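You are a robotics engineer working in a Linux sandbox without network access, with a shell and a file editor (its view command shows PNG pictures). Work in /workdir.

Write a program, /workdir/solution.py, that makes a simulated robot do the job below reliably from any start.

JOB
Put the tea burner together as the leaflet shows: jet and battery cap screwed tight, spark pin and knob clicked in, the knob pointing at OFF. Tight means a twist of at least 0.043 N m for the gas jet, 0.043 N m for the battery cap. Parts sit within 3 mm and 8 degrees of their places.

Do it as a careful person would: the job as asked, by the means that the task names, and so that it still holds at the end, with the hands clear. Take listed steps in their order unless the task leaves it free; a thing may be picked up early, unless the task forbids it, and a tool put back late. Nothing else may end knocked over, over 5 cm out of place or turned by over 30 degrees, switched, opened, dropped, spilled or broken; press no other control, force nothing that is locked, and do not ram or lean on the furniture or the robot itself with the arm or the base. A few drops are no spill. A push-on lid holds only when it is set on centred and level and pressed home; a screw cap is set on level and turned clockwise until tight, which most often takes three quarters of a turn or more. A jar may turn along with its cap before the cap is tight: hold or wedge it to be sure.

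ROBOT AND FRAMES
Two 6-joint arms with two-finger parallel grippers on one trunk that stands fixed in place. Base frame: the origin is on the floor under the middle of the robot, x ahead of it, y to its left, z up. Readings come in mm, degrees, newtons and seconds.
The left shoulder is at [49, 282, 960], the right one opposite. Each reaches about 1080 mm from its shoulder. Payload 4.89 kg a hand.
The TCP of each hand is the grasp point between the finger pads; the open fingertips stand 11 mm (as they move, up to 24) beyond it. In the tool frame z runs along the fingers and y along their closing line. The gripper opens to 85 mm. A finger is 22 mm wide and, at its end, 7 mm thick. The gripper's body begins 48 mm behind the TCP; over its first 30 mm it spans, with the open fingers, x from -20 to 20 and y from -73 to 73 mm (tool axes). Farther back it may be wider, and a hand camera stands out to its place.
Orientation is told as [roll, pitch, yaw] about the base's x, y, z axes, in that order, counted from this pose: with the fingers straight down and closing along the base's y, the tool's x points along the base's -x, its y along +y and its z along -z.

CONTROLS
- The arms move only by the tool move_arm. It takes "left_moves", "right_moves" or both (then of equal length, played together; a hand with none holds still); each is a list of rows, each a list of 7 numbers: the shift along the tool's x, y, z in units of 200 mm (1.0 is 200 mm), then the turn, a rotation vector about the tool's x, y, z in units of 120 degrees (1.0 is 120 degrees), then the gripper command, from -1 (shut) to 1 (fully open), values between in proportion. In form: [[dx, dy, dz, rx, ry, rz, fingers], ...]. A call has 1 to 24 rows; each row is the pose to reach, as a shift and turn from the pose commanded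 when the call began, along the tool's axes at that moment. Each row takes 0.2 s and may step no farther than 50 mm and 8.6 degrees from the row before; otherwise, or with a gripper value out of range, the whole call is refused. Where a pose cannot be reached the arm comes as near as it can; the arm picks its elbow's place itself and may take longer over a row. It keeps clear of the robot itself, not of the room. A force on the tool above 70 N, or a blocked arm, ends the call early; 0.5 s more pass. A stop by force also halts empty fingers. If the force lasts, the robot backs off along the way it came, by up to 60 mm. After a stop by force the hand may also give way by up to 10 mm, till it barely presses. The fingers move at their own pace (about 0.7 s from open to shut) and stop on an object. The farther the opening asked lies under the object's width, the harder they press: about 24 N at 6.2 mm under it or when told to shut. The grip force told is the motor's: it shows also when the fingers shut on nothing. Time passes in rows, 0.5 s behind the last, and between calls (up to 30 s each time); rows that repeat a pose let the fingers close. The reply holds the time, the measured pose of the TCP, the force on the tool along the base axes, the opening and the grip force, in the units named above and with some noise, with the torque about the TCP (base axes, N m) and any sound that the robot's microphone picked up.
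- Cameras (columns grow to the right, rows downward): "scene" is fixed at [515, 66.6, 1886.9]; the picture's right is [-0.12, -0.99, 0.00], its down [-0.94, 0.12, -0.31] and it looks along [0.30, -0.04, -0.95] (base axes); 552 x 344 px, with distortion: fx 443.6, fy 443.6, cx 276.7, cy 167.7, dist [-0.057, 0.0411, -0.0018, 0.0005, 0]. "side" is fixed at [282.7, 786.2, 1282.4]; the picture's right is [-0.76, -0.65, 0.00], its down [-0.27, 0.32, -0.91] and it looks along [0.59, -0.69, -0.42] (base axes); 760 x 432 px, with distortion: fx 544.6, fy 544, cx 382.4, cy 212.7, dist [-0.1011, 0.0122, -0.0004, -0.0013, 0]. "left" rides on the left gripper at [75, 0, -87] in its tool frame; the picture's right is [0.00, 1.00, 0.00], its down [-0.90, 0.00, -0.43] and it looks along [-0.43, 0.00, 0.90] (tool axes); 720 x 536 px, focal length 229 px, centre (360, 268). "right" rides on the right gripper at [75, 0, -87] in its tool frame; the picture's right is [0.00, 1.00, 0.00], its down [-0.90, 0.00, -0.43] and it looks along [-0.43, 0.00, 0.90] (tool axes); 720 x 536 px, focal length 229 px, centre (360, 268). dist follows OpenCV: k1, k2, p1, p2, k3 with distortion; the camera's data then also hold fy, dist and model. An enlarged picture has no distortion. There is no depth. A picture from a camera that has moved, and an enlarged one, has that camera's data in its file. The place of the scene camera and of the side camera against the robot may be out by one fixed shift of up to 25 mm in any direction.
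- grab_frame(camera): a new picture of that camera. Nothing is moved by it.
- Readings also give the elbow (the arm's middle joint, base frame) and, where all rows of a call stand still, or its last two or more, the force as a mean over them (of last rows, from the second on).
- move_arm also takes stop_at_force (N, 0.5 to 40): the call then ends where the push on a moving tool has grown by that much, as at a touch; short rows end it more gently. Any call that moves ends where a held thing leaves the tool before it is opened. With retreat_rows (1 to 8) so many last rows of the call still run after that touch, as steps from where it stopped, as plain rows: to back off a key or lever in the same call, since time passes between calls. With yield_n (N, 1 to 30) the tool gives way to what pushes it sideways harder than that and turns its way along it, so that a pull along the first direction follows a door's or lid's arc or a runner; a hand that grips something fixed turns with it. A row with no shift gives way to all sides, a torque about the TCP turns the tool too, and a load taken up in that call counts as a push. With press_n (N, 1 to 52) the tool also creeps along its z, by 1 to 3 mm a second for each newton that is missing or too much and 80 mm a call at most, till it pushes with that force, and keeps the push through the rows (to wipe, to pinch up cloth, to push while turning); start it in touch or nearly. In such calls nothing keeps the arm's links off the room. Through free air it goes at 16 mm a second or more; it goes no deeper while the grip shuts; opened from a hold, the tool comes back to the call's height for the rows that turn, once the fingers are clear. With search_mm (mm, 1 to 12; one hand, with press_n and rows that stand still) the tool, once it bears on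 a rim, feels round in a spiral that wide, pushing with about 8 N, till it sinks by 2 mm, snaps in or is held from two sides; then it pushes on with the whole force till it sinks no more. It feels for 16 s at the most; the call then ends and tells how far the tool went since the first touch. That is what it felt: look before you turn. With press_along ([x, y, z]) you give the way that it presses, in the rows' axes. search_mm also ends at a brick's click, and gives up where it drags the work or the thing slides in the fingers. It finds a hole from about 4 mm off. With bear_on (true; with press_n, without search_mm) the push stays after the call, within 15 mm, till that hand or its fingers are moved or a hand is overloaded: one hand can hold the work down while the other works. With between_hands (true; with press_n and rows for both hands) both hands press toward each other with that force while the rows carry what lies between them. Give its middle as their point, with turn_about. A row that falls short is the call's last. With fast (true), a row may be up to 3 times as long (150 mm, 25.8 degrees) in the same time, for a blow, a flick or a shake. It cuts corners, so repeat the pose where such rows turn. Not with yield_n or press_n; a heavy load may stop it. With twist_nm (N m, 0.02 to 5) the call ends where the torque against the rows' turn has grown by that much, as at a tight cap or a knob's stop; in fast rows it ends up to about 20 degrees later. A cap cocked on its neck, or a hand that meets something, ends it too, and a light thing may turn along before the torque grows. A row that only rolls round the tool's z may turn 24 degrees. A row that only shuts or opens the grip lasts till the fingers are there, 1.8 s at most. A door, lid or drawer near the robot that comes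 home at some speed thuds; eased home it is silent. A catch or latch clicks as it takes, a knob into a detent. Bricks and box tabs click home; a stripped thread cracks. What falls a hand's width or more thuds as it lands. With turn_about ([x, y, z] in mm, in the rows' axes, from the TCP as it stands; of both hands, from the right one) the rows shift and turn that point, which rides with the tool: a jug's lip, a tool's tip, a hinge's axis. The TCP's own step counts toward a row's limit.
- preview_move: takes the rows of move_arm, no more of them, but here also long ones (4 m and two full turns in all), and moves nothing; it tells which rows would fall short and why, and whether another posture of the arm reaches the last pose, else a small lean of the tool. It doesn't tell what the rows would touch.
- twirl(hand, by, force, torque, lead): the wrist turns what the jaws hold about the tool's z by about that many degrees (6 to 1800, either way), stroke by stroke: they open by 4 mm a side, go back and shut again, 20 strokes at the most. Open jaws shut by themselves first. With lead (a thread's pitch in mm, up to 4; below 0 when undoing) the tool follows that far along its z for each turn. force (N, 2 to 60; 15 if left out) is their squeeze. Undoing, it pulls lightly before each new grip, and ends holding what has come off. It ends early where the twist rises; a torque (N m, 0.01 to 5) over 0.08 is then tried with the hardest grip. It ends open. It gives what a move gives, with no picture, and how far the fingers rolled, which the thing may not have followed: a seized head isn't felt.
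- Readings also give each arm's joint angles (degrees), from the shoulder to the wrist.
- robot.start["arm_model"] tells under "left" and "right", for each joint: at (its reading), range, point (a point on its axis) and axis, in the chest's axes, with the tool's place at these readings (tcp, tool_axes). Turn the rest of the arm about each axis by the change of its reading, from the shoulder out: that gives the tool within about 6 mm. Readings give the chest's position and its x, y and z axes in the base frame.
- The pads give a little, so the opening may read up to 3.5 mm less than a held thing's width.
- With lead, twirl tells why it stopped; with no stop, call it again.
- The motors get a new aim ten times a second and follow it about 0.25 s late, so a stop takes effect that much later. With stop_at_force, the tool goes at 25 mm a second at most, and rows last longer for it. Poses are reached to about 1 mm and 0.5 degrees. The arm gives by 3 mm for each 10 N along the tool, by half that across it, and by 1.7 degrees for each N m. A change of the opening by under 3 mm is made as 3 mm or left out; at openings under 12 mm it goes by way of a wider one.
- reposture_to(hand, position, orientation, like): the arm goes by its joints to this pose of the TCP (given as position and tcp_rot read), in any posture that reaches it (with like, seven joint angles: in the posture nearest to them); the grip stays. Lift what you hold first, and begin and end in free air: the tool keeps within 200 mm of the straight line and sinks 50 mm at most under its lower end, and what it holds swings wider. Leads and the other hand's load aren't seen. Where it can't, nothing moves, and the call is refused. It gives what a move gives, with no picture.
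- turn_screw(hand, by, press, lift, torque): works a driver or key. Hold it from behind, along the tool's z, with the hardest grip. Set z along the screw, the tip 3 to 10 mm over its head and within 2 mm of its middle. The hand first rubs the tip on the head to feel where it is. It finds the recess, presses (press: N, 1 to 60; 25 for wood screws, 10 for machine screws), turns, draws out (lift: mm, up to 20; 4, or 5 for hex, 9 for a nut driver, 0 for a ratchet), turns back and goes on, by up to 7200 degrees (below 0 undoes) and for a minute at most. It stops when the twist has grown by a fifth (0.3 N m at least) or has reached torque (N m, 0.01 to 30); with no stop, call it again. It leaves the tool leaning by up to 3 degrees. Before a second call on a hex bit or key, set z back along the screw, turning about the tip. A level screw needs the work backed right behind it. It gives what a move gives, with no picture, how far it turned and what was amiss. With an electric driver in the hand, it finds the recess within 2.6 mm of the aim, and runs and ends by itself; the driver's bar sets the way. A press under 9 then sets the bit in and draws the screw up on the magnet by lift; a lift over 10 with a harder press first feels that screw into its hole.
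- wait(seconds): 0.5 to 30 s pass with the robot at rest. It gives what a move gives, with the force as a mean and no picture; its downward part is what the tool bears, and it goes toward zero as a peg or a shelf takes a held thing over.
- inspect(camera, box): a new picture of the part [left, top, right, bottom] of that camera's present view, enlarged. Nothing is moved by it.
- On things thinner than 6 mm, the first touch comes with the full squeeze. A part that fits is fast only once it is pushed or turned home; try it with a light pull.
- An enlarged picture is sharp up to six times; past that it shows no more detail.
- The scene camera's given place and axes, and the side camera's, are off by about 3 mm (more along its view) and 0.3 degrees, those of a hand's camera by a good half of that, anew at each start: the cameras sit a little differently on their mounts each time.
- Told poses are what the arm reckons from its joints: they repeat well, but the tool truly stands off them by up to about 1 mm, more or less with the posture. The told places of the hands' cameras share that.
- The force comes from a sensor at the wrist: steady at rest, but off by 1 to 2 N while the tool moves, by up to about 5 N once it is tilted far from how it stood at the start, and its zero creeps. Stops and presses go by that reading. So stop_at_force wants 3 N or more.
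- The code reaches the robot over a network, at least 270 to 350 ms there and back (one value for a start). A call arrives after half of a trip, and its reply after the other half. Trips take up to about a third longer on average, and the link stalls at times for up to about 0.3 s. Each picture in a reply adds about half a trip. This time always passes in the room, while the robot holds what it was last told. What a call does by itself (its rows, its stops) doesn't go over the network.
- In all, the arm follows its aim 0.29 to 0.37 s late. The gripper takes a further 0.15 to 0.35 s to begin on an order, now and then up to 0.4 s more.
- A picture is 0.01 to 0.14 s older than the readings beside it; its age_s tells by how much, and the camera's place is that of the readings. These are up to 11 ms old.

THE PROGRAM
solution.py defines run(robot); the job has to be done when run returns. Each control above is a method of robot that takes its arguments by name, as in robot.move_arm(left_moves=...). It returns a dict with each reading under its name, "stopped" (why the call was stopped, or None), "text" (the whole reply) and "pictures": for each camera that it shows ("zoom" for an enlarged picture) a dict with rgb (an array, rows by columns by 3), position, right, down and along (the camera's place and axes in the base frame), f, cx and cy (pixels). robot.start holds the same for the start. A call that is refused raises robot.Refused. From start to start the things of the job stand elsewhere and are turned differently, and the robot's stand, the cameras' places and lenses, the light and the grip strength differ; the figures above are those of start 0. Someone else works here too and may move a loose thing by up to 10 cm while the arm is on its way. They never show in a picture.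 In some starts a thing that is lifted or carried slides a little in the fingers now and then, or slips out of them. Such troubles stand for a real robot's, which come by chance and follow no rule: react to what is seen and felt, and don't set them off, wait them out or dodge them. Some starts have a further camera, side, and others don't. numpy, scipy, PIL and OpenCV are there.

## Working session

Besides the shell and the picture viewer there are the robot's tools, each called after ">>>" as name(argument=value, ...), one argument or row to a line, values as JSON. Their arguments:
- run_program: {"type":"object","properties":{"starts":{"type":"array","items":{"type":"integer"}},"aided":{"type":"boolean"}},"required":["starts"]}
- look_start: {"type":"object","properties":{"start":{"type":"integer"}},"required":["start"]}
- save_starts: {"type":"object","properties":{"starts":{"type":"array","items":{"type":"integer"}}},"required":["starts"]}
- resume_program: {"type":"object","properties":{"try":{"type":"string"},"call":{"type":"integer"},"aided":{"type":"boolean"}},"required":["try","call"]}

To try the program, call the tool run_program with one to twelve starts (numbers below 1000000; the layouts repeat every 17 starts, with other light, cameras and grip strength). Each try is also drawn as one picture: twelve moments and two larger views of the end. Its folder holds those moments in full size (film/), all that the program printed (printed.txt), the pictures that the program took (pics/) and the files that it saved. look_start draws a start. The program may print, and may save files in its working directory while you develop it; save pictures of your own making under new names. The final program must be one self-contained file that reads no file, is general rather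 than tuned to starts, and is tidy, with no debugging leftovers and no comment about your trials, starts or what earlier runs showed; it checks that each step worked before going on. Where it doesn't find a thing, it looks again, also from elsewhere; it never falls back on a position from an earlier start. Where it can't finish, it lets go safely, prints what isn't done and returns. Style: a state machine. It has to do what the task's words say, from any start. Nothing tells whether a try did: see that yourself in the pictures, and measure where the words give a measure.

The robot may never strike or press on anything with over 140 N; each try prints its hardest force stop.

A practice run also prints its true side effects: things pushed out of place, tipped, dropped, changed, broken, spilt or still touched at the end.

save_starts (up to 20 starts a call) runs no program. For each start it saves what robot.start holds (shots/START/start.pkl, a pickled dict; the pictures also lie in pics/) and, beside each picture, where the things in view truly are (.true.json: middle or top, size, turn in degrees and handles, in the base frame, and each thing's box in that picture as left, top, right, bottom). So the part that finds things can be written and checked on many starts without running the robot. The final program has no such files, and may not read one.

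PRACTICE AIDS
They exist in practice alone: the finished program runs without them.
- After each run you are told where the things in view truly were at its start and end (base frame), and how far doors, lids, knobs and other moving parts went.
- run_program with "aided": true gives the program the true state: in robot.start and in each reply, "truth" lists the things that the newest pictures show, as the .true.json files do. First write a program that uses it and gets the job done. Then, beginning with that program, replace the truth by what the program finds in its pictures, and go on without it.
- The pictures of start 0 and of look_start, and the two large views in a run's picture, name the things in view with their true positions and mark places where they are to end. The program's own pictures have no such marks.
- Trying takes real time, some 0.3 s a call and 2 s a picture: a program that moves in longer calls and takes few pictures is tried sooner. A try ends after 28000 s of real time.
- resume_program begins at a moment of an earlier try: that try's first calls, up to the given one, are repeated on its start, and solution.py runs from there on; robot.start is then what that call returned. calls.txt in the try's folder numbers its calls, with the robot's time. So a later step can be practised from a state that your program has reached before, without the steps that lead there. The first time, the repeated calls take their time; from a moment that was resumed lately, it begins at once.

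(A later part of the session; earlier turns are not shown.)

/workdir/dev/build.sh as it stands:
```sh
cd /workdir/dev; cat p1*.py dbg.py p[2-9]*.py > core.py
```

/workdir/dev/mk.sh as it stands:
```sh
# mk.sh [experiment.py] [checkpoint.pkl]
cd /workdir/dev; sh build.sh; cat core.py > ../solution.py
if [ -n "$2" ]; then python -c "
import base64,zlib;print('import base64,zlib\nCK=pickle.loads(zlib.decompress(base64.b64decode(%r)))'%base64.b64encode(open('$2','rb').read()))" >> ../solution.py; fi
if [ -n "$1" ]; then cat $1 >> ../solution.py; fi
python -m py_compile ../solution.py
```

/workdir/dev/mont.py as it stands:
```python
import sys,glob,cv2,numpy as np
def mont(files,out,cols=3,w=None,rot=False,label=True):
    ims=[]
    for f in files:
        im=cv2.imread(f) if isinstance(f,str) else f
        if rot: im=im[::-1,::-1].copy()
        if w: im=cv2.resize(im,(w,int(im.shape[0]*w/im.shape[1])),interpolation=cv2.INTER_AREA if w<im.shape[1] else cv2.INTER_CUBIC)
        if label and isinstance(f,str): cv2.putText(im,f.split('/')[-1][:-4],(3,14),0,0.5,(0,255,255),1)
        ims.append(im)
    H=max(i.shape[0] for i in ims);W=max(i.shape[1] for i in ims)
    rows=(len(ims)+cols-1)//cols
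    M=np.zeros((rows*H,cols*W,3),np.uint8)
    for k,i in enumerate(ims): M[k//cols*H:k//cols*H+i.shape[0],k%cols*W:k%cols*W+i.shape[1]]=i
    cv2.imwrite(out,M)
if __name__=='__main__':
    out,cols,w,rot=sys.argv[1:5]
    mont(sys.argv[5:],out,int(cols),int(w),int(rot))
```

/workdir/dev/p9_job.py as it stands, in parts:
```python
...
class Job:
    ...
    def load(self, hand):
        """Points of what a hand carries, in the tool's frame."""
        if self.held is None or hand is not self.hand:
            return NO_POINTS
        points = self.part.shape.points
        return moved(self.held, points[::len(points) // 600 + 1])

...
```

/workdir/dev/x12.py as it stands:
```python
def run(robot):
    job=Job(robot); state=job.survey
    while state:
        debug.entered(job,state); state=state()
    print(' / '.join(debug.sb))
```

>>> run_program(
  starts=[262,263,264,265,266,267,268,269,270,271,272,273],
)

```text
start 262: the program ran to its end; ended at 521 s after 246 calls; force stops 0; side effects: none; picture: runs/046_start262/film.png
truly, at the start (base frame, mm): tea burner body middle [882.0, -7.0, 785.0], turned -91.0 degrees; drip ring middle [1025.0, -364.0, 748.0], turned -176.0 degrees; burner cup middle [821.0, -379.0, 756.0], turned 19.0 degrees; flame ring middle [874.0, -215.0, 748.0], turned -39.0 degrees; burner cap middle [762.0, -279.0, 746.0], turned -86.0 degrees; pan support middle [1012.0, 349.0, 772.0], turned 92.0 degrees; tea pan trivet middle [832.0, 386.0, 750.0], turned 30.0 degrees; knob collar middle [792.0, -525.0, 744.0], turned 171.0 degrees; battery middle [695.0, 29.0, 765.0], turned 83.0 degrees; gas jet middle [762.0, -165.0, 746.0], turned -78.0 degrees; spark pin middle [850.0, 208.0, 745.0], turned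 -107.0 degrees; gas knob middle [963.0, 167.0, 753.0], turned 12.0 degrees; battery cap middle [897.0, 185.0, 752.0], turned 112.0 degrees; parts block middle [789.0, 199.0, 751.0], turned -86.0 degrees
truly, at the end (base frame, mm): tea burner body middle [881.0, -7.0, 785.0], turned -91.0 degrees; drip ring middle [902.0, -8.0, 818.0], turned -90.0 degrees; burner cup middle [903.0, -7.0, 830.0], turned 48.0 degrees; flame ring middle [904.0, -7.0, 848.0], turned -10.0 degrees; burner cap middle [903.0, -7.0, 856.0], turned -71.0 degrees; pan support middle [904.0, -7.0, 842.0], turned 90.0 degrees; tea pan trivet middle [905.0, -7.0, 877.0], turned 0.0 degrees; knob collar middle [769.0, -66.0, 814.0], turned -160.0 degrees; battery middle [770.0, 59.0, 807.0], turned 82.0 degrees; gas jet middle [903.0, -7.0, 829.0], turned -76.0 degrees; spark pin middle [939.0, -8.0, 831.0], turned -144.0 degrees; gas knob middle [770.0, -66.0, 832.0], turned -91.0 degrees; battery cap middle [771.0, 59.0, 826.0], turned -113.0 degrees
The tea burner is put together.

start 263: the program ran to its end; ended at 564 s after 252 calls; force stops 0; side effects: none; picture: runs/046_start263/film.png
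truly, at the start (base frame, mm): tea burner body middle [855.0, -52.0, 785.0], turned -86.0 degrees; drip ring middle [775.0, -433.0, 748.0], turned 172.0 degrees; burner cup middle [972.0, -324.0, 756.0], turned 150.0 degrees; flame ring middle [921.0, -420.0, 748.0], turned 39.0 degrees; burner cap middle [810.0, -249.0, 746.0], turned -72.0 degrees; pan support middle [1074.0, 327.0, 772.0], turned 179.0 degrees; tea pan trivet middle [807.0, 308.0, 750.0], turned 111.0 degrees; knob collar middle [715.0, -306.0, 744.0], turned -154.0 degrees; battery middle [663.0, -22.0, 765.0], turned 58.0 degrees; gas jet middle [655.0, -306.0, 746.0], turned 168.0 degrees; spark pin middle [788.0, 123.0, 745.0], turned 142.0 degrees; gas knob middle [1008.0, 140.0, 753.0], turned -58.0 degrees; battery cap middle [866.0, 151.0, 752.0], turned -100.0 degrees; parts block middle [720.0, 140.0, 751.0], turned -94.0 degrees
truly, at the end (base frame, mm): tea burner body middle [855.0, -52.0, 785.0], turned -86.0 degrees; drip ring middle [877.0, -51.0, 818.0], turned -86.0 degrees; burner cup middle [877.0, -51.0, 830.0], turned 169.0 degrees; flame ring middle [877.0, -51.0, 848.0], turned 73.0 degrees; burner cap middle [877.0, -51.0, 856.0], turned -83.0 degrees; pan support middle [878.0, -50.0, 842.0], turned -176.0 degrees; tea pan trivet middle [879.0, -50.0, 877.0], turned 94.0 degrees; knob collar middle [748.0, -120.0, 814.0], turned -135.0 degrees; battery middle [740.0, 6.0, 807.0], turned 61.0 degrees; gas jet middle [877.0, -51.0, 829.0], turned -116.0 degrees; spark pin middle [913.0, -49.0, 830.0], turned 147.0 degrees; gas knob middle [748.0, -119.0, 832.0], turned -87.0 degrees; battery cap middle [740.0, 5.0, 826.0], turned 55.0 degrees
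The tea burner is put together.

start 264: the program ran to its end; ended at 539 s after 244 calls; force stops 0; side effects: none; picture: runs/046_start264/film.png
truly, at the start (base frame, mm): tea burner body middle [862.0, -16.0, 785.0], turned -96.0 degrees; drip ring middle [975.0, -369.0, 748.0], turned -179.0 degrees; burner cup middle [975.0, -208.0, 756.0], turned 102.0 degrees; flame ring middle [644.0, -270.0, 748.0], turned 116.0 degrees; burner cap middle [805.0, -270.0, 746.0], turned 33.0 degrees; pan support middle [924.0, 433.0, 772.0], turned 141.0 degrees; tea pan trivet middle [706.0, 344.0, 750.0], turned 67.0 degrees; knob collar middle [817.0, -491.0, 744.0], turned -38.0 degrees; battery middle [648.0, 117.0, 765.0], turned -122.0 degrees; gas jet middle [716.0, -261.0, 746.0], turned 21.0 degrees; spark pin middle [747.0, 176.0, 745.0], turned -108.0 degrees; gas knob middle [874.0, 173.0, 753.0], turned 174.0 degrees; battery cap middle [848.0, 246.0, 752.0], turned -142.0 degrees; parts block middle [685.0, 193.0, 751.0], turned -83.0 degrees
truly, at the end (base frame, mm): tea burner body middle [862.0, -16.0, 785.0], turned -96.0 degrees; drip ring middle [884.0, -19.0, 818.0], turned -96.0 degrees; burner cup middle [884.0, -18.0, 830.0], turned 97.0 degrees; flame ring middle [884.0, -18.0, 848.0], turned 140.0 degrees; burner cap middle [884.0, -18.0, 856.0], turned 57.0 degrees; pan support middle [885.0, -18.0, 842.0], turned 174.0 degrees; tea pan trivet middle [886.0, -18.0, 877.0], turned 84.0 degrees; knob collar middle [745.0, -64.0, 814.0], turned 1.0 degrees; battery middle [758.0, 60.0, 807.0], turned -128.0 degrees; gas jet middle [884.0, -19.0, 829.0], turned 114.0 degrees; spark pin middle [920.0, -22.0,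 831.0], turned -172.0 degrees; gas knob middle [746.0, -64.0, 832.0], turned -96.0 degrees; battery cap middle [759.0, 60.0, 826.0], turned 3.0 degrees
The tea burner is put together.

start 265: the program ran to its end; ended at 536 s after 228 calls; force stops 0; side effects: none; picture: runs/046_start265/film.png
truly, at the start (base frame, mm): tea burner body middle [841.0, -125.0, 785.0], turned -93.0 degrees; drip ring middle [896.0, -484.0, 748.0], turned -5.0 degrees; burner cup middle [956.0, -309.0, 756.0], turned 138.0 degrees; flame ring middle [677.0, -314.0, 748.0], turned 142.0 degrees; burner cap middle [770.0, -377.0, 746.0], turned 159.0 degrees; pan support middle [885.0, 232.0, 772.0], turned -155.0 degrees; tea pan trivet middle [655.0, 231.0, 750.0], turned -67.0 degrees; knob collar middle [756.0, -512.0, 744.0], turned -156.0 degrees; battery middle [642.0, 13.0, 765.0], turned -60.0 degrees; gas jet middle [647.0, -213.0, 746.0], turned 151.0 degrees; spark pin middle [694.0, 134.0, 745.0], turned 23.0 degrees; gas knob middle [950.0, 66.0, 753.0], turned -33.0 degrees; battery cap middle [886.0, 75.0, 752.0], turned 148.0 degrees; parts block middle [702.0, 91.0, 751.0], turned -96.0 degrees
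truly, at the end (base frame, mm): tea burner body middle [841.0, -125.0, 785.0], turned -93.0 degrees; drip ring middle [862.0, -127.0, 818.0], turned -93.0 degrees; burner cup middle [863.0, -127.0, 830.0], turned 105.0 degrees; flame ring middle [863.0, -127.0, 848.0], turned 154.0 degrees; burner cap middle [863.0, -127.0, 856.0], turned -175.0 degrees; pan support middle [863.0, -127.0, 842.0], turned 176.0 degrees; tea pan trivet middle [864.0, -127.0, 877.0], turned 176.0 degrees; knob collar middle [726.0, -179.0, 814.0], turned -129.0 degrees; battery middle [734.0, -53.0, 807.0], turned -79.0 degrees; gas jet middle [863.0, -127.0, 829.0], turned -49.0 degrees; spark pin middle [899.0, -129.0, 831.0], turned -120.0 degrees; gas knob middle [727.0, -179.0, 832.0], turned -94.0 degrees; battery cap middle [734.0, -54.0, 826.0], turned -64.0 degrees
The tea burner is put together.

start 266: the program ran to its end; ended at 585 s after 251 calls; force stops 0; side effects: none; picture: runs/046_start266/film.png
truly, at the start (base frame, mm): tea burner body middle [845.0, -99.0, 785.0], turned -87.0 degrees; drip ring middle [901.0, -468.0, 748.0], turned 85.0 degrees; burner cup middle [746.0, -293.0, 756.0], turned -15.0 degrees; flame ring middle [725.0, -478.0, 748.0], turned -28.0 degrees; burner cap middle [885.0, -307.0, 746.0], turned -88.0 degrees; pan support middle [863.0, 255.0, 772.0], turned 3.0 degrees; tea pan trivet middle [682.0, 225.0, 750.0], turned -123.0 degrees; knob collar middle [709.0, -571.0, 744.0], turned -168.0 degrees; battery middle [712.0, 110.0, 765.0], turned -10.0 degrees; gas jet middle [754.0, -379.0, 746.0], turned 147.0 degrees; spark pin middle [737.0, 111.0, 745.0], turned 75.0 degrees; gas knob middle [1049.0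, 66.0, 753.0], turned -161.0 degrees; battery cap middle [822.0, 108.0, 752.0], turned -134.0 degrees; parts block middle [705.0, 78.0, 751.0], turned -93.0 degrees
truly, at the end (base frame, mm): tea burner body middle [844.0, -99.0, 785.0], turned -88.0 degrees; drip ring middle [866.0, -98.0, 818.0], turned -88.0 degrees; burner cup middle [866.0, -98.0, 830.0], turned 3.0 degrees; flame ring middle [867.0, -99.0, 848.0], turned 5.0 degrees; burner cap middle [867.0, -99.0, 856.0], turned -71.0 degrees; pan support middle [866.0, -98.0, 842.0], turned 2.0 degrees; tea pan trivet middle [867.0, -98.0, 877.0], turned -178.0 degrees; knob collar middle [736.0, -164.0, 814.0], turned -120.0 degrees; battery middle [730.0, -39.0, 807.0], turned -22.0 degrees; gas jet middle [866.0, -98.0, 829.0], turned -43.0 degrees; spark pin middle [902.0, -97.0, 831.0], turned 79.0 degrees; gas knob middle [736.0, -164.0, 832.0], turned -90.0 degrees; battery cap middle [731.0, -39.0, 826.0], turned 19.0 degrees
The tea burner is put together.

start 267: the program ran to its end; ended at 624 s after 261 calls; force stops 0; side effects: none; picture: runs/046_start267/film.png
truly, at the start (base frame, mm): tea burner body middle [857.0, -69.0, 785.0], turned -94.0 degrees; drip ring middle [870.0, -437.0, 748.0], turned -43.0 degrees; burner cup middle [947.0, -272.0, 756.0], turned -141.0 degrees; flame ring middle [791.0, -262.0, 748.0], turned -178.0 degrees; burner cap middle [697.0, -300.0, 746.0], turned -59.0 degrees; pan support middle [976.0, 346.0, 772.0], turned 126.0 degrees; tea pan trivet middle [780.0, 354.0, 750.0], turned 108.0 degrees; knob collar middle [698.0, -430.0, 744.0], turned 77.0 degrees; battery middle [676.0, -27.0, 765.0], turned -93.0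 degrees; gas jet middle [660.0, -228.0, 746.0], turned -51.0 degrees; spark pin middle [768.0, 189.0, 745.0], turned 81.0 degrees; gas knob middle [968.0, 153.0, 753.0], turned -2.0 degrees; battery cap middle [905.0, 117.0, 752.0], turned 34.0 degrees; parts block middle [725.0, 130.0, 751.0], turned -90.0 degrees
truly, at the end (base frame, mm): tea burner body middle [858.0, -69.0, 785.0], turned -94.0 degrees; drip ring middle [880.0, -71.0, 818.0], turned -94.0 degrees; burner cup middle [879.0, -70.0, 830.0], turned -130.0 degrees; flame ring middle [879.0, -70.0, 848.0], turned -160.0 degrees; burner cap middle [880.0, -71.0, 856.0], turned -49.0 degrees; pan support middle [881.0, -71.0, 842.0], turned 176.0 degrees; tea pan trivet middle [881.0, -72.0, 877.0], turned 86.0 degrees; knob collar middle [743.0, -121.0, 814.0], turned 118.0 degrees; battery middle [752.0, 3.0, 807.0], turned -82.0 degrees; gas jet middle [880.0, -70.0, 829.0], turned 146.0 degrees; spark pin middle [916.0, -73.0, 830.0], turned 175.0 degrees; gas knob middle [743.0, -121.0, 832.0], turned -95.0 degrees; battery cap middle [752.0, 3.0, 826.0], turned 180.0 degrees
The tea burner is put together.

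start 268: the program ran to its end; ended at 517 s after 237 calls; force stops 0; side effects: none; picture: runs/046_start268/film.png
truly, at the start (base frame, mm): tea burner body middle [858.0, -20.0, 785.0], turned -93.0 degrees; drip ring middle [1041.0, -381.0, 748.0], turned 166.0 degrees; burner cup middle [783.0, -239.0, 756.0], turned -155.0 degrees; flame ring middle [786.0, -347.0, 748.0], turned 13.0 degrees; burner cap middle [893.0, -203.0, 746.0], turned 95.0 degrees; pan support middle [874.0, 352.0, 772.0], turned 166.0 degrees; tea pan trivet middle [688.0, 341.0, 750.0], turned 81.0 degrees; knob collar middle [863.0, -466.0, 744.0], turned -69.0 degrees; battery middle [654.0, 105.0, 765.0], turned -110.0 degrees; gas jet middle [676.0, -2.0, 746.0], turned 124.0 degrees; spark pin middle [765.0, 195.0, 774.0], turned -86.0 degrees; gas knob middle [982.0, 202.0, 753.0], turned -80.0 degrees; battery cap middle [850.0, 170.0, 752.0], turned -29.0 degrees; parts block middle [740.0, 193.0, 751.0], turned -86.0 degrees
truly, at the end (base frame, mm): tea burner body middle [858.0, -20.0, 785.0], turned -93.0 degrees; drip ring middle [881.0, -22.0, 818.0], turned -93.0 degrees; burner cup middle [881.0, -21.0, 830.0], turned -123.0 degrees; flame ring middle [881.0, -20.0, 848.0], turned 40.0 degrees; burner cap middle [880.0, -20.0, 856.0], turned 61.0 degrees; pan support middle [881.0, -21.0, 842.0], turned 177.0 degrees; tea pan trivet middle [881.0, -21.0, 877.0], turned 87.0 degrees; knob collar middle [744.0, -75.0, 814.0], turned -41.0 degrees; battery middle [751.0, 50.0, 807.0], turned -113.0 degrees; gas jet middle [881.0, -21.0, 829.0], turned -117.0 degrees; spark pin middle [917.0, -23.0, 831.0], turned -92.0 degrees; gas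 knob middle [745.0, -75.0, 832.0], turned -93.0 degrees; battery cap middle [751.0, 50.0, 826.0], turned 118.0 degrees
The tea burner is put together.

start 269: the program ran to its end; ended at 515 s after 240 calls; force stops 0; side effects: none; picture: runs/046_start269/film.png
truly, at the start (base frame, mm): tea burner body middle [859.0, -174.0, 785.0], turned -89.0 degrees; drip ring middle [1018.0, -501.0, 748.0], turned -138.0 degrees; burner cup middle [816.0, -350.0, 756.0], turned -134.0 degrees; flame ring middle [692.0, -495.0, 748.0], turned -143.0 degrees; burner cap middle [829.0, -445.0, 746.0], turned -94.0 degrees; pan support middle [927.0, 235.0, 772.0], turned -82.0 degrees; tea pan trivet middle [697.0, 191.0, 750.0], turned -93.0 degrees; knob collar middle [794.0, -564.0, 744.0], turned -28.0 degrees; battery middle [681.0, -25.0, 765.0], turned 43.0 degrees; gas jet middle [692.0, -424.0, 746.0], turned 103.0 degrees; spark pin middle [852.0, 57.0, 745.0], turned 158.0 degrees; gas knob middle [984.0, -13.0, 753.0], turned 41.0 degrees; battery cap middle [871.0, -10.0, 752.0], turned -176.0 degrees; parts block middle [799.0, 79.0, 751.0], turned -106.0 degrees
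truly, at the end (base frame, mm): tea burner body middle [858.0, -174.0, 785.0], turned -89.0 degrees; drip ring middle [880.0, -174.0, 818.0], turned -88.0 degrees; burner cup middle [880.0, -174.0, 830.0], turned -57.0 degrees; flame ring middle [880.0, -174.0, 848.0], turned -126.0 degrees; burner cap middle [881.0, -174.0, 856.0], turned -77.0 degrees; pan support middle [881.0, -174.0, 842.0], turned -88.0 degrees; tea pan trivet middle [881.0, -174.0, 877.0], turned -179.0 degrees; knob collar middle [748.0, -237.0, 814.0], turned -12.0 degrees; battery middle [745.0, -112.0, 807.0], turned 45.0 degrees; gas jet middle [880.0, -174.0, 829.0], turned -103.0 degrees; gas knob middle [749.0, -237.0, 832.0], turned -89.0 degrees; battery cap middle [746.0, -112.0, 826.0], turned -9.0 degrees
The tea burner is put together.

start 270: the program ran to its end; ended at 491 s after 232 calls; force stops 0; side effects: none; picture: runs/046_start270/film.png
truly, at the start (base frame, mm): tea burner body middle [874.0, -88.0, 785.0], turned -89.0 degrees; drip ring middle [913.0, -513.0, 748.0], turned -180.0 degrees; burner cup middle [859.0, -379.0, 756.0], turned -6.0 degrees; flame ring middle [673.0, -367.0, 748.0], turned 42.0 degrees; burner cap middle [782.0, -334.0, 746.0], turned -8.0 degrees; pan support middle [953.0, 329.0, 772.0], turned -129.0 degrees; tea pan trivet middle [760.0, 247.0, 750.0], turned -83.0 degrees; knob collar middle [782.0, -408.0, 744.0], turned 81.0 degrees; battery middle [692.0, 146.0, 765.0], turned -4.0 degrees; gas jet middle [669.0, -160.0, 746.0], turned 66.0 degrees; spark pin middle [828.0, 90.0, 745.0], turned 123.0 degrees; gas knob middle [1019.0, 100.0, 753.0], turned -169.0 degrees; battery cap middle [898.0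, 145.0, 752.0], turned -14.0 degrees; parts block middle [725.0, 80.0, 751.0], turned -90.0 degrees
truly, at the end (base frame, mm): tea burner body middle [873.0, -88.0, 785.0], turned -89.0 degrees; drip ring middle [895.0, -88.0, 818.0], turned -89.0 degrees; burner cup middle [896.0, -87.0, 830.0], turned 10.0 degrees; flame ring middle [897.0, -87.0, 848.0], turned 72.0 degrees; burner cap middle [897.0, -86.0, 856.0], turned 8.0 degrees; pan support middle [897.0, -88.0, 842.0], turned -179.0 degrees; tea pan trivet middle [898.0, -88.0, 877.0], turned -89.0 degrees; knob collar middle [763.0, -150.0, 814.0], turned 113.0 degrees; battery middle [761.0, -25.0, 807.0], turned -18.0 degrees; gas jet middle [896.0, -88.0, 829.0], turned 121.0 degrees; spark pin middle [932.0, -87.0, 830.0], turned 168.0 degrees; gas knob middle [764.0, -150.0, 832.0], turned -89.0 degrees; battery cap middle [762.0, -25.0, 826.0], turned 138.0 degrees
The tea burner is put together.

start 271: the program ran to its end; ended at 493 s after 225 calls; force stops 0; side effects: none; picture: runs/046_start271/film.png
truly, at the start (base frame, mm): tea burner body middle [875.0, -45.0, 785.0], turned -86.0 degrees; drip ring middle [947.0, -401.0, 748.0], turned -68.0 degrees; burner cup middle [1026.0, -248.0, 756.0], turned 170.0 degrees; flame ring middle [907.0, -233.0, 748.0], turned 30.0 degrees; burner cap middle [813.0, -261.0, 746.0], turned 165.0 degrees; pan support middle [1058.0, 340.0, 772.0], turned 13.0 degrees; tea pan trivet middle [820.0, 403.0, 750.0], turned 129.0 degrees; knob collar middle [823.0, -538.0, 744.0], turned -55.0 degrees; battery middle [685.0, 244.0, 765.0], turned -179.0 degrees; gas jet middle [739.0, -197.0, 746.0], turned 174.0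 degrees; spark pin middle [788.0, 184.0, 745.0], turned 109.0 degrees; gas knob middle [966.0, 190.0, 753.0], turned -50.0 degrees; battery cap middle [926.0, 122.0, 752.0], turned 127.0 degrees; parts block middle [775.0, 130.0, 751.0], turned -90.0 degrees
truly, at the end (base frame, mm): tea burner body middle [874.0, -45.0, 785.0], turned -86.0 degrees; drip ring middle [895.0, -44.0, 818.0], turned -86.0 degrees; burner cup middle [896.0, -43.0, 830.0], turned 174.0 degrees; flame ring middle [896.0, -43.0, 848.0], turned 4.0 degrees; burner cap middle [896.0, -44.0, 856.0], turned -176.0 degrees; pan support middle [896.0, -44.0, 842.0], turned 3.0 degrees; tea pan trivet middle [897.0, -45.0, 877.0], turned 94.0 degrees; knob collar middle [767.0, -112.0, 814.0], turned -21.0 degrees; battery middle [759.0, 12.0, 807.0], turned 155.0 degrees; gas jet middle [896.0, -44.0, 829.0], turned 168.0 degrees; spark pin middle [933.0, -42.0, 831.0], turned -175.0 degrees; gas knob middle [768.0, -112.0, 832.0], turned -87.0 degrees; battery cap middle [760.0, 12.0, 826.0], turned -33.0 degrees
The tea burner is put together.

start 272: the program ran to its end; ended at 544 s after 240 calls; force stops 0; side effects: none; picture: runs/046_start272/film.png
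truly, at the start (base frame, mm): tea burner body middle [888.0, 50.0, 785.0], turned -90.0 degrees; drip ring middle [853.0, -374.0, 748.0], turned -171.0 degrees; burner cup middle [955.0, -142.0, 756.0], turned 79.0 degrees; flame ring middle [819.0, -124.0, 748.0], turned 178.0 degrees; burner cap middle [850.0, -230.0, 746.0], turned -155.0 degrees; pan support middle [1040.0, 400.0, 772.0], turned 1.0 degrees; tea pan trivet middle [858.0, 390.0, 750.0], turned -70.0 degrees; knob collar middle [706.0, -282.0, 744.0], turned 166.0 degrees; battery middle [700.0, 120.0, 765.0], turned 123.0 degrees; gas jet middle [763.0, -181.0, 746.0], turned -120.0 degrees; spark pin middle [754.0, 219.0, 745.0], turned 161.0 degrees; gas knob middle [900.0, 252.0, 753.0], turned -8.0 degrees; battery cap middle [845.0, 197.0, 752.0], turned 84.0 degrees; parts block middle [743.0, 254.0, 751.0], turned -101.0 degrees
truly, at the end (base frame, mm): tea burner body middle [887.0, 50.0, 785.0], turned -90.0 degrees; drip ring middle [910.0, 50.0, 818.0], turned -90.0 degrees; burner cup middle [910.0, 50.0, 830.0], turned 94.0 degrees; flame ring middle [910.0, 51.0, 848.0], turned -107.0 degrees; burner cap middle [910.0, 50.0, 856.0], turned -139.0 degrees; pan support middle [909.0, 50.0, 842.0], turned 0.0 degrees; tea pan trivet middle [910.0, 50.0, 877.0], turned -90.0 degrees; knob collar middle [776.0, -10.0, 814.0], turned -179.0 degrees; battery middle [776.0, 115.0, 807.0], turned 123.0 degrees; gas jet middle [909.0, 50.0, 829.0], turned -15.0 degrees; spark pin middle [945.0, 50.0, 831.0], turned 92.0 degrees; gas knob middle [776.0, -10.0, 832.0], turned -90.0 degrees; battery cap middle [776.0, 115.0, 826.0], turned -37.0 degrees
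The tea burner is put together.

start 273: the program ran to its end; ended at 573 s after 245 calls; force stops 0; side effects: none; picture: runs/046_start273/film.png
truly, at the start (base frame, mm): tea burner body middle [840.0, -161.0, 785.0], turned -93.0 degrees; drip ring middle [1028.0, -494.0, 748.0], turned -9.0 degrees; burner cup middle [919.0, -356.0, 756.0], turned -68.0 degrees; flame ring middle [797.0, -341.0, 748.0], turned -90.0 degrees; burner cap middle [759.0, -459.0, 746.0], turned -45.0 degrees; pan support middle [904.0, 171.0, 772.0], turned 169.0 degrees; tea pan trivet middle [701.0, 317.0, 750.0], turned 77.0 degrees; knob collar middle [695.0, -362.0, 744.0], turned 54.0 degrees; battery middle [622.0, 115.0, 765.0], turned -143.0 degrees; gas jet middle [648.0, -249.0, 746.0], turned 60.0 degrees; spark pin middle [743.0, -8.0, 745.0], turned 166.0 degrees; gas knob middle [960.0, 5.0, 753.0], turned 20.0 degrees; battery cap middle [820.0, 12.0, 752.0], turned -97.0 degrees; parts block middle [725.0, 30.0, 751.0], turned -90.0 degrees
truly, at the end (base frame, mm): tea burner body middle [840.0, -161.0, 785.0], turned -93.0 degrees; drip ring middle [862.0, -161.0, 818.0], turned -93.0 degrees; burner cup middle [862.0, -162.0, 830.0], turned -56.0 degrees; flame ring middle [862.0, -162.0, 848.0], turned -18.0 degrees; burner cap middle [862.0, -162.0, 856.0], turned -18.0 degrees; pan support middle [862.0, -162.0, 842.0], turned 87.0 degrees; tea pan trivet middle [863.0, -162.0, 877.0], turned -3.0 degrees; knob collar middle [726.0, -214.0, 814.0], turned 66.0 degrees; battery middle [733.0, -89.0, 807.0], turned -161.0 degrees; gas jet middle [862.0, -162.0, 829.0], turned -168.0 degrees; spark pin middle [898.0, -164.0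, 831.0], turned -147.0 degrees; gas knob middle [726.0, -215.0, 832.0], turned -93.0 degrees; battery cap middle [733.0, -90.0, 826.0], turned 112.0 degrees
The tea burner is put together.
```

```bash
cd /workdir/runs; ls 046_start267 046_start267/film | head -30; ls 046_start267/pics | head -5; python - <<'P'
import glob,json,os
for d in sorted(glob.glob('046_start*')):
    out=[]
    for f in sorted(glob.glob(d+'/pics/*.json')):
        j=json.load(open(f)); p=j.get('position')
        if p and 1200<p[2]<1300 and 'zoom' in f: out.append(os.path.basename(f)[:3])
    print(d,len(glob.glob(d+'/pics/*.png')),out[::2])
P
```

```text
046_start267:
calls.txt
film
film.png
pics
printed.txt
solution.py

046_start267/film:
00_0s.png
01_42s.png
02_67s.png
03_86s.png
04_112s.png
05_147s.png
06_186s.png
07_263s.png
08_329s.png
09_400s.png
10_516s.png
11_624s.png
000_left.json
000_left.png
000_right.json
000_right.png
000_scene.json
046_start262 56 ['003']
046_start263 58 ['003', '083']
046_start264 58 ['003', '206']
046_start265 58 ['003', '066']
046_start266 62 ['003', '072']
046_start267 69 ['003', '121', '185', '219']
046_start268 57 ['003', '123']
046_start269 57 ['003']
046_start270 57 ['003', '017']
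046_start271 54 ['003']
046_start272 55 ['003']
046_start273 59 ['003', '008']
```

View /workdir/runs/046_start267/film.png

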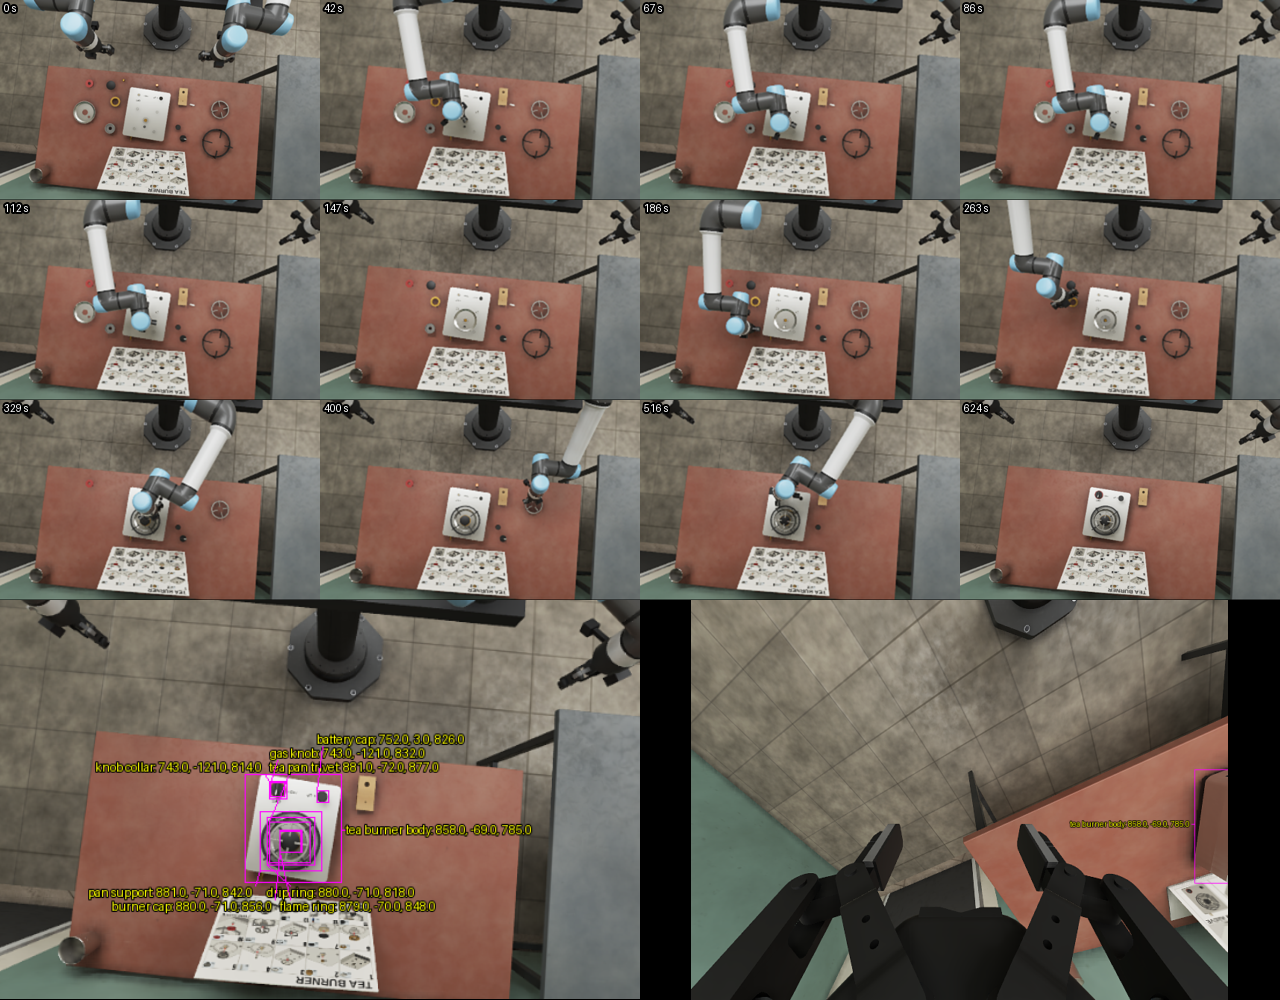

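```bash
cd /workdir/runs; python - <<'P'
import glob,json,os
ev={263:[83],264:[206],265:[66],266:[72],267:[121,185,219],268:[123],270:[17],273:[8]}
for s,L in ev.items():
    d='046_start%d'%s; C={int(l.split()[0]):l.split()[-1] for l in open(d+'/calls.txt') if l[0].isdigit()}
    for n in L:
        print(s,n,' '.join({'move_arm':'m','inspect':'I','preview_move':'p'}.get(C.get(k),'?')+('*' if k==n else '') for k in range(max(n-12,1),n+12)))
P
sed -n 1,3p 046_start267/calls.txt; ls 046_start267/pics | grep png | tr '\n' ' ' | cut -c1-1200
```

```text
263 83 m m m I I m m m m I m p m* I m m m m m m m p p p
264 206 m I I m m m m m m I p m I* m m m I I m m m m I p
265 66 I m m m I I m m m m I m p* m I m m m m m m m p m
266 72 I p m I p m I m m m m I I* m m m m I m p m I m m
267 121 I I m m m m I p m I m m m* I I m m m m I m p m I
267 185 m p m I m m m m m m m I I* m m I m I p m I m m m
267 219 I m m m I I m m m m m m I* p m I m m m I I m m m
268 123 m m I p m I m m m I I m m* m m I p m I m m m I I
270 17 m m m m p m I m m I I m p* m I m m m I I m m m m
273 8 m m I I m m I I* m m m m p m I m m m I
1 1.9 s move_arm
2 3.8 s move_arm
3 4.1 s inspect
000_left.png 000_right.png 000_scene.png 000_side.png 003_zoom.png 004_zoom.png 013_zoom.png 020_zoom.png 021_zoom.png 058_zoom.png 062_zoom.png 067_zoom.png 068_zoom.png 074_zoom.png 079_zoom.png 084_zoom.png 085_zoom.png 093_zoom.png 097_zoom.png 102_zoom.png 103_zoom.png 109_zoom.png 112_zoom.png 121_zoom.png 122_zoom.png 126_zoom.png 128_zoom.png 132_zoom.png 136_zoom.png 137_zoom.png 143_zoom.png 146_zoom.png 151_zoom.png 152_zoom.png 157_zoom.png 162_zoom.png 166_zoom.png 167_zoom.png 173_zoom.png 176_zoom.png 185_zoom.png 186_zoom.png 190_zoom.png 192_zoom.png 195_zoom.png 200_zoom.png 201_zoom.png 206_zoom.png 211_zoom.png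 219_zoom.png 220_zoom.png 224_zoom.png 226_zoom.png 229_zoom.png 234_zoom.png 235_zoom.png 240_zoom.png 244_zoom.png 249_zoom.png 250_zoom.png 257_zoom.png 260_zoom.png 264_zoom.png 265_zoom.png 271_zoom.png 274_zoom.png 278_zoom.png 279_zoom.png 301_zoom.png 
```

```bash
cd /workdir/runs; python - <<'P'
import glob,json,os
ev={263:[83],264:[206],265:[66],266:[72],267:[121,185,219],268:[123],270:[17],273:[8]}
files=[]
for s,L in ev.items():
    N=sorted(int(os.path.basename(f)[:3]) for f in glob.glob('046_start%d/pics/*_zoom.png'%s))
    for n in L:
        k=N.index(n); print(s,N[max(k-2,0):k],'survey',N[k:k+2],N[k+2:k+6])
        files+=['046_start%d/pics/%03d_zoom.png'%(s,m) for m in (N[k-1],N[k+2])]
open('/tmp/fl','w').write(' '.join('/workdir/runs/'+f for f in files))
P
cd ../dev; python mont.py /tmp/m.png 6 310 1 $(cat /tmp/fl)
```

```text
263 [76, 79] survey [83, 84] [89, 94, 95, 101]
264 [198, 202] survey [206, 207] [212, 216, 217, 222]
265 [58, 62] survey [66, 67] [72, 77, 78, 84]
266 [58, 62] survey [72, 73] [77, 79, 83, 86]
267 [109, 112] survey [121, 122] [126, 128, 132, 136]
267 [173, 176] survey [185, 186] [190, 192, 195, 200]
267 [206, 211] survey [219, 220] [224, 226, 229, 234]
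268 [115, 119] survey [123, 124] [129, 133, 134, 140]
270 [4, 13] survey [17, 18] [23, 29, 30, 84]
273 [3, 4] survey [8, 9] [18, 24, 25, 60]
```

View /tmp/m.png

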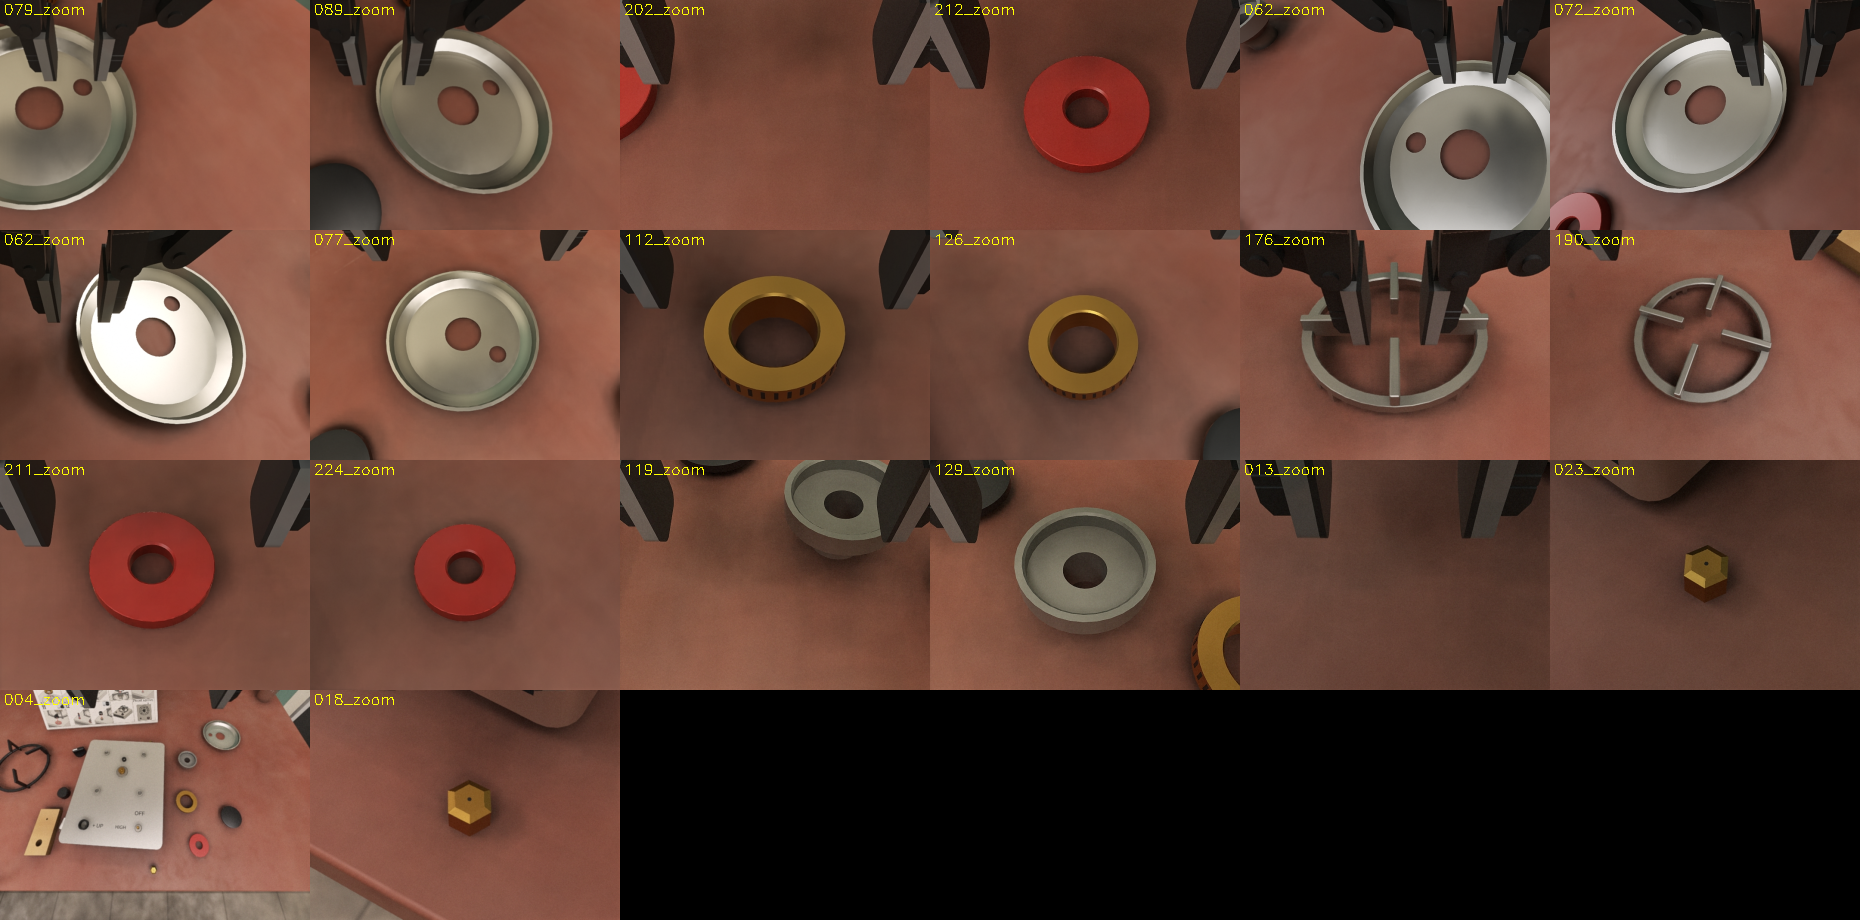

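```bash
cd /workdir/dev; sh mk.sh x12.py
```

```text
(no output)
```

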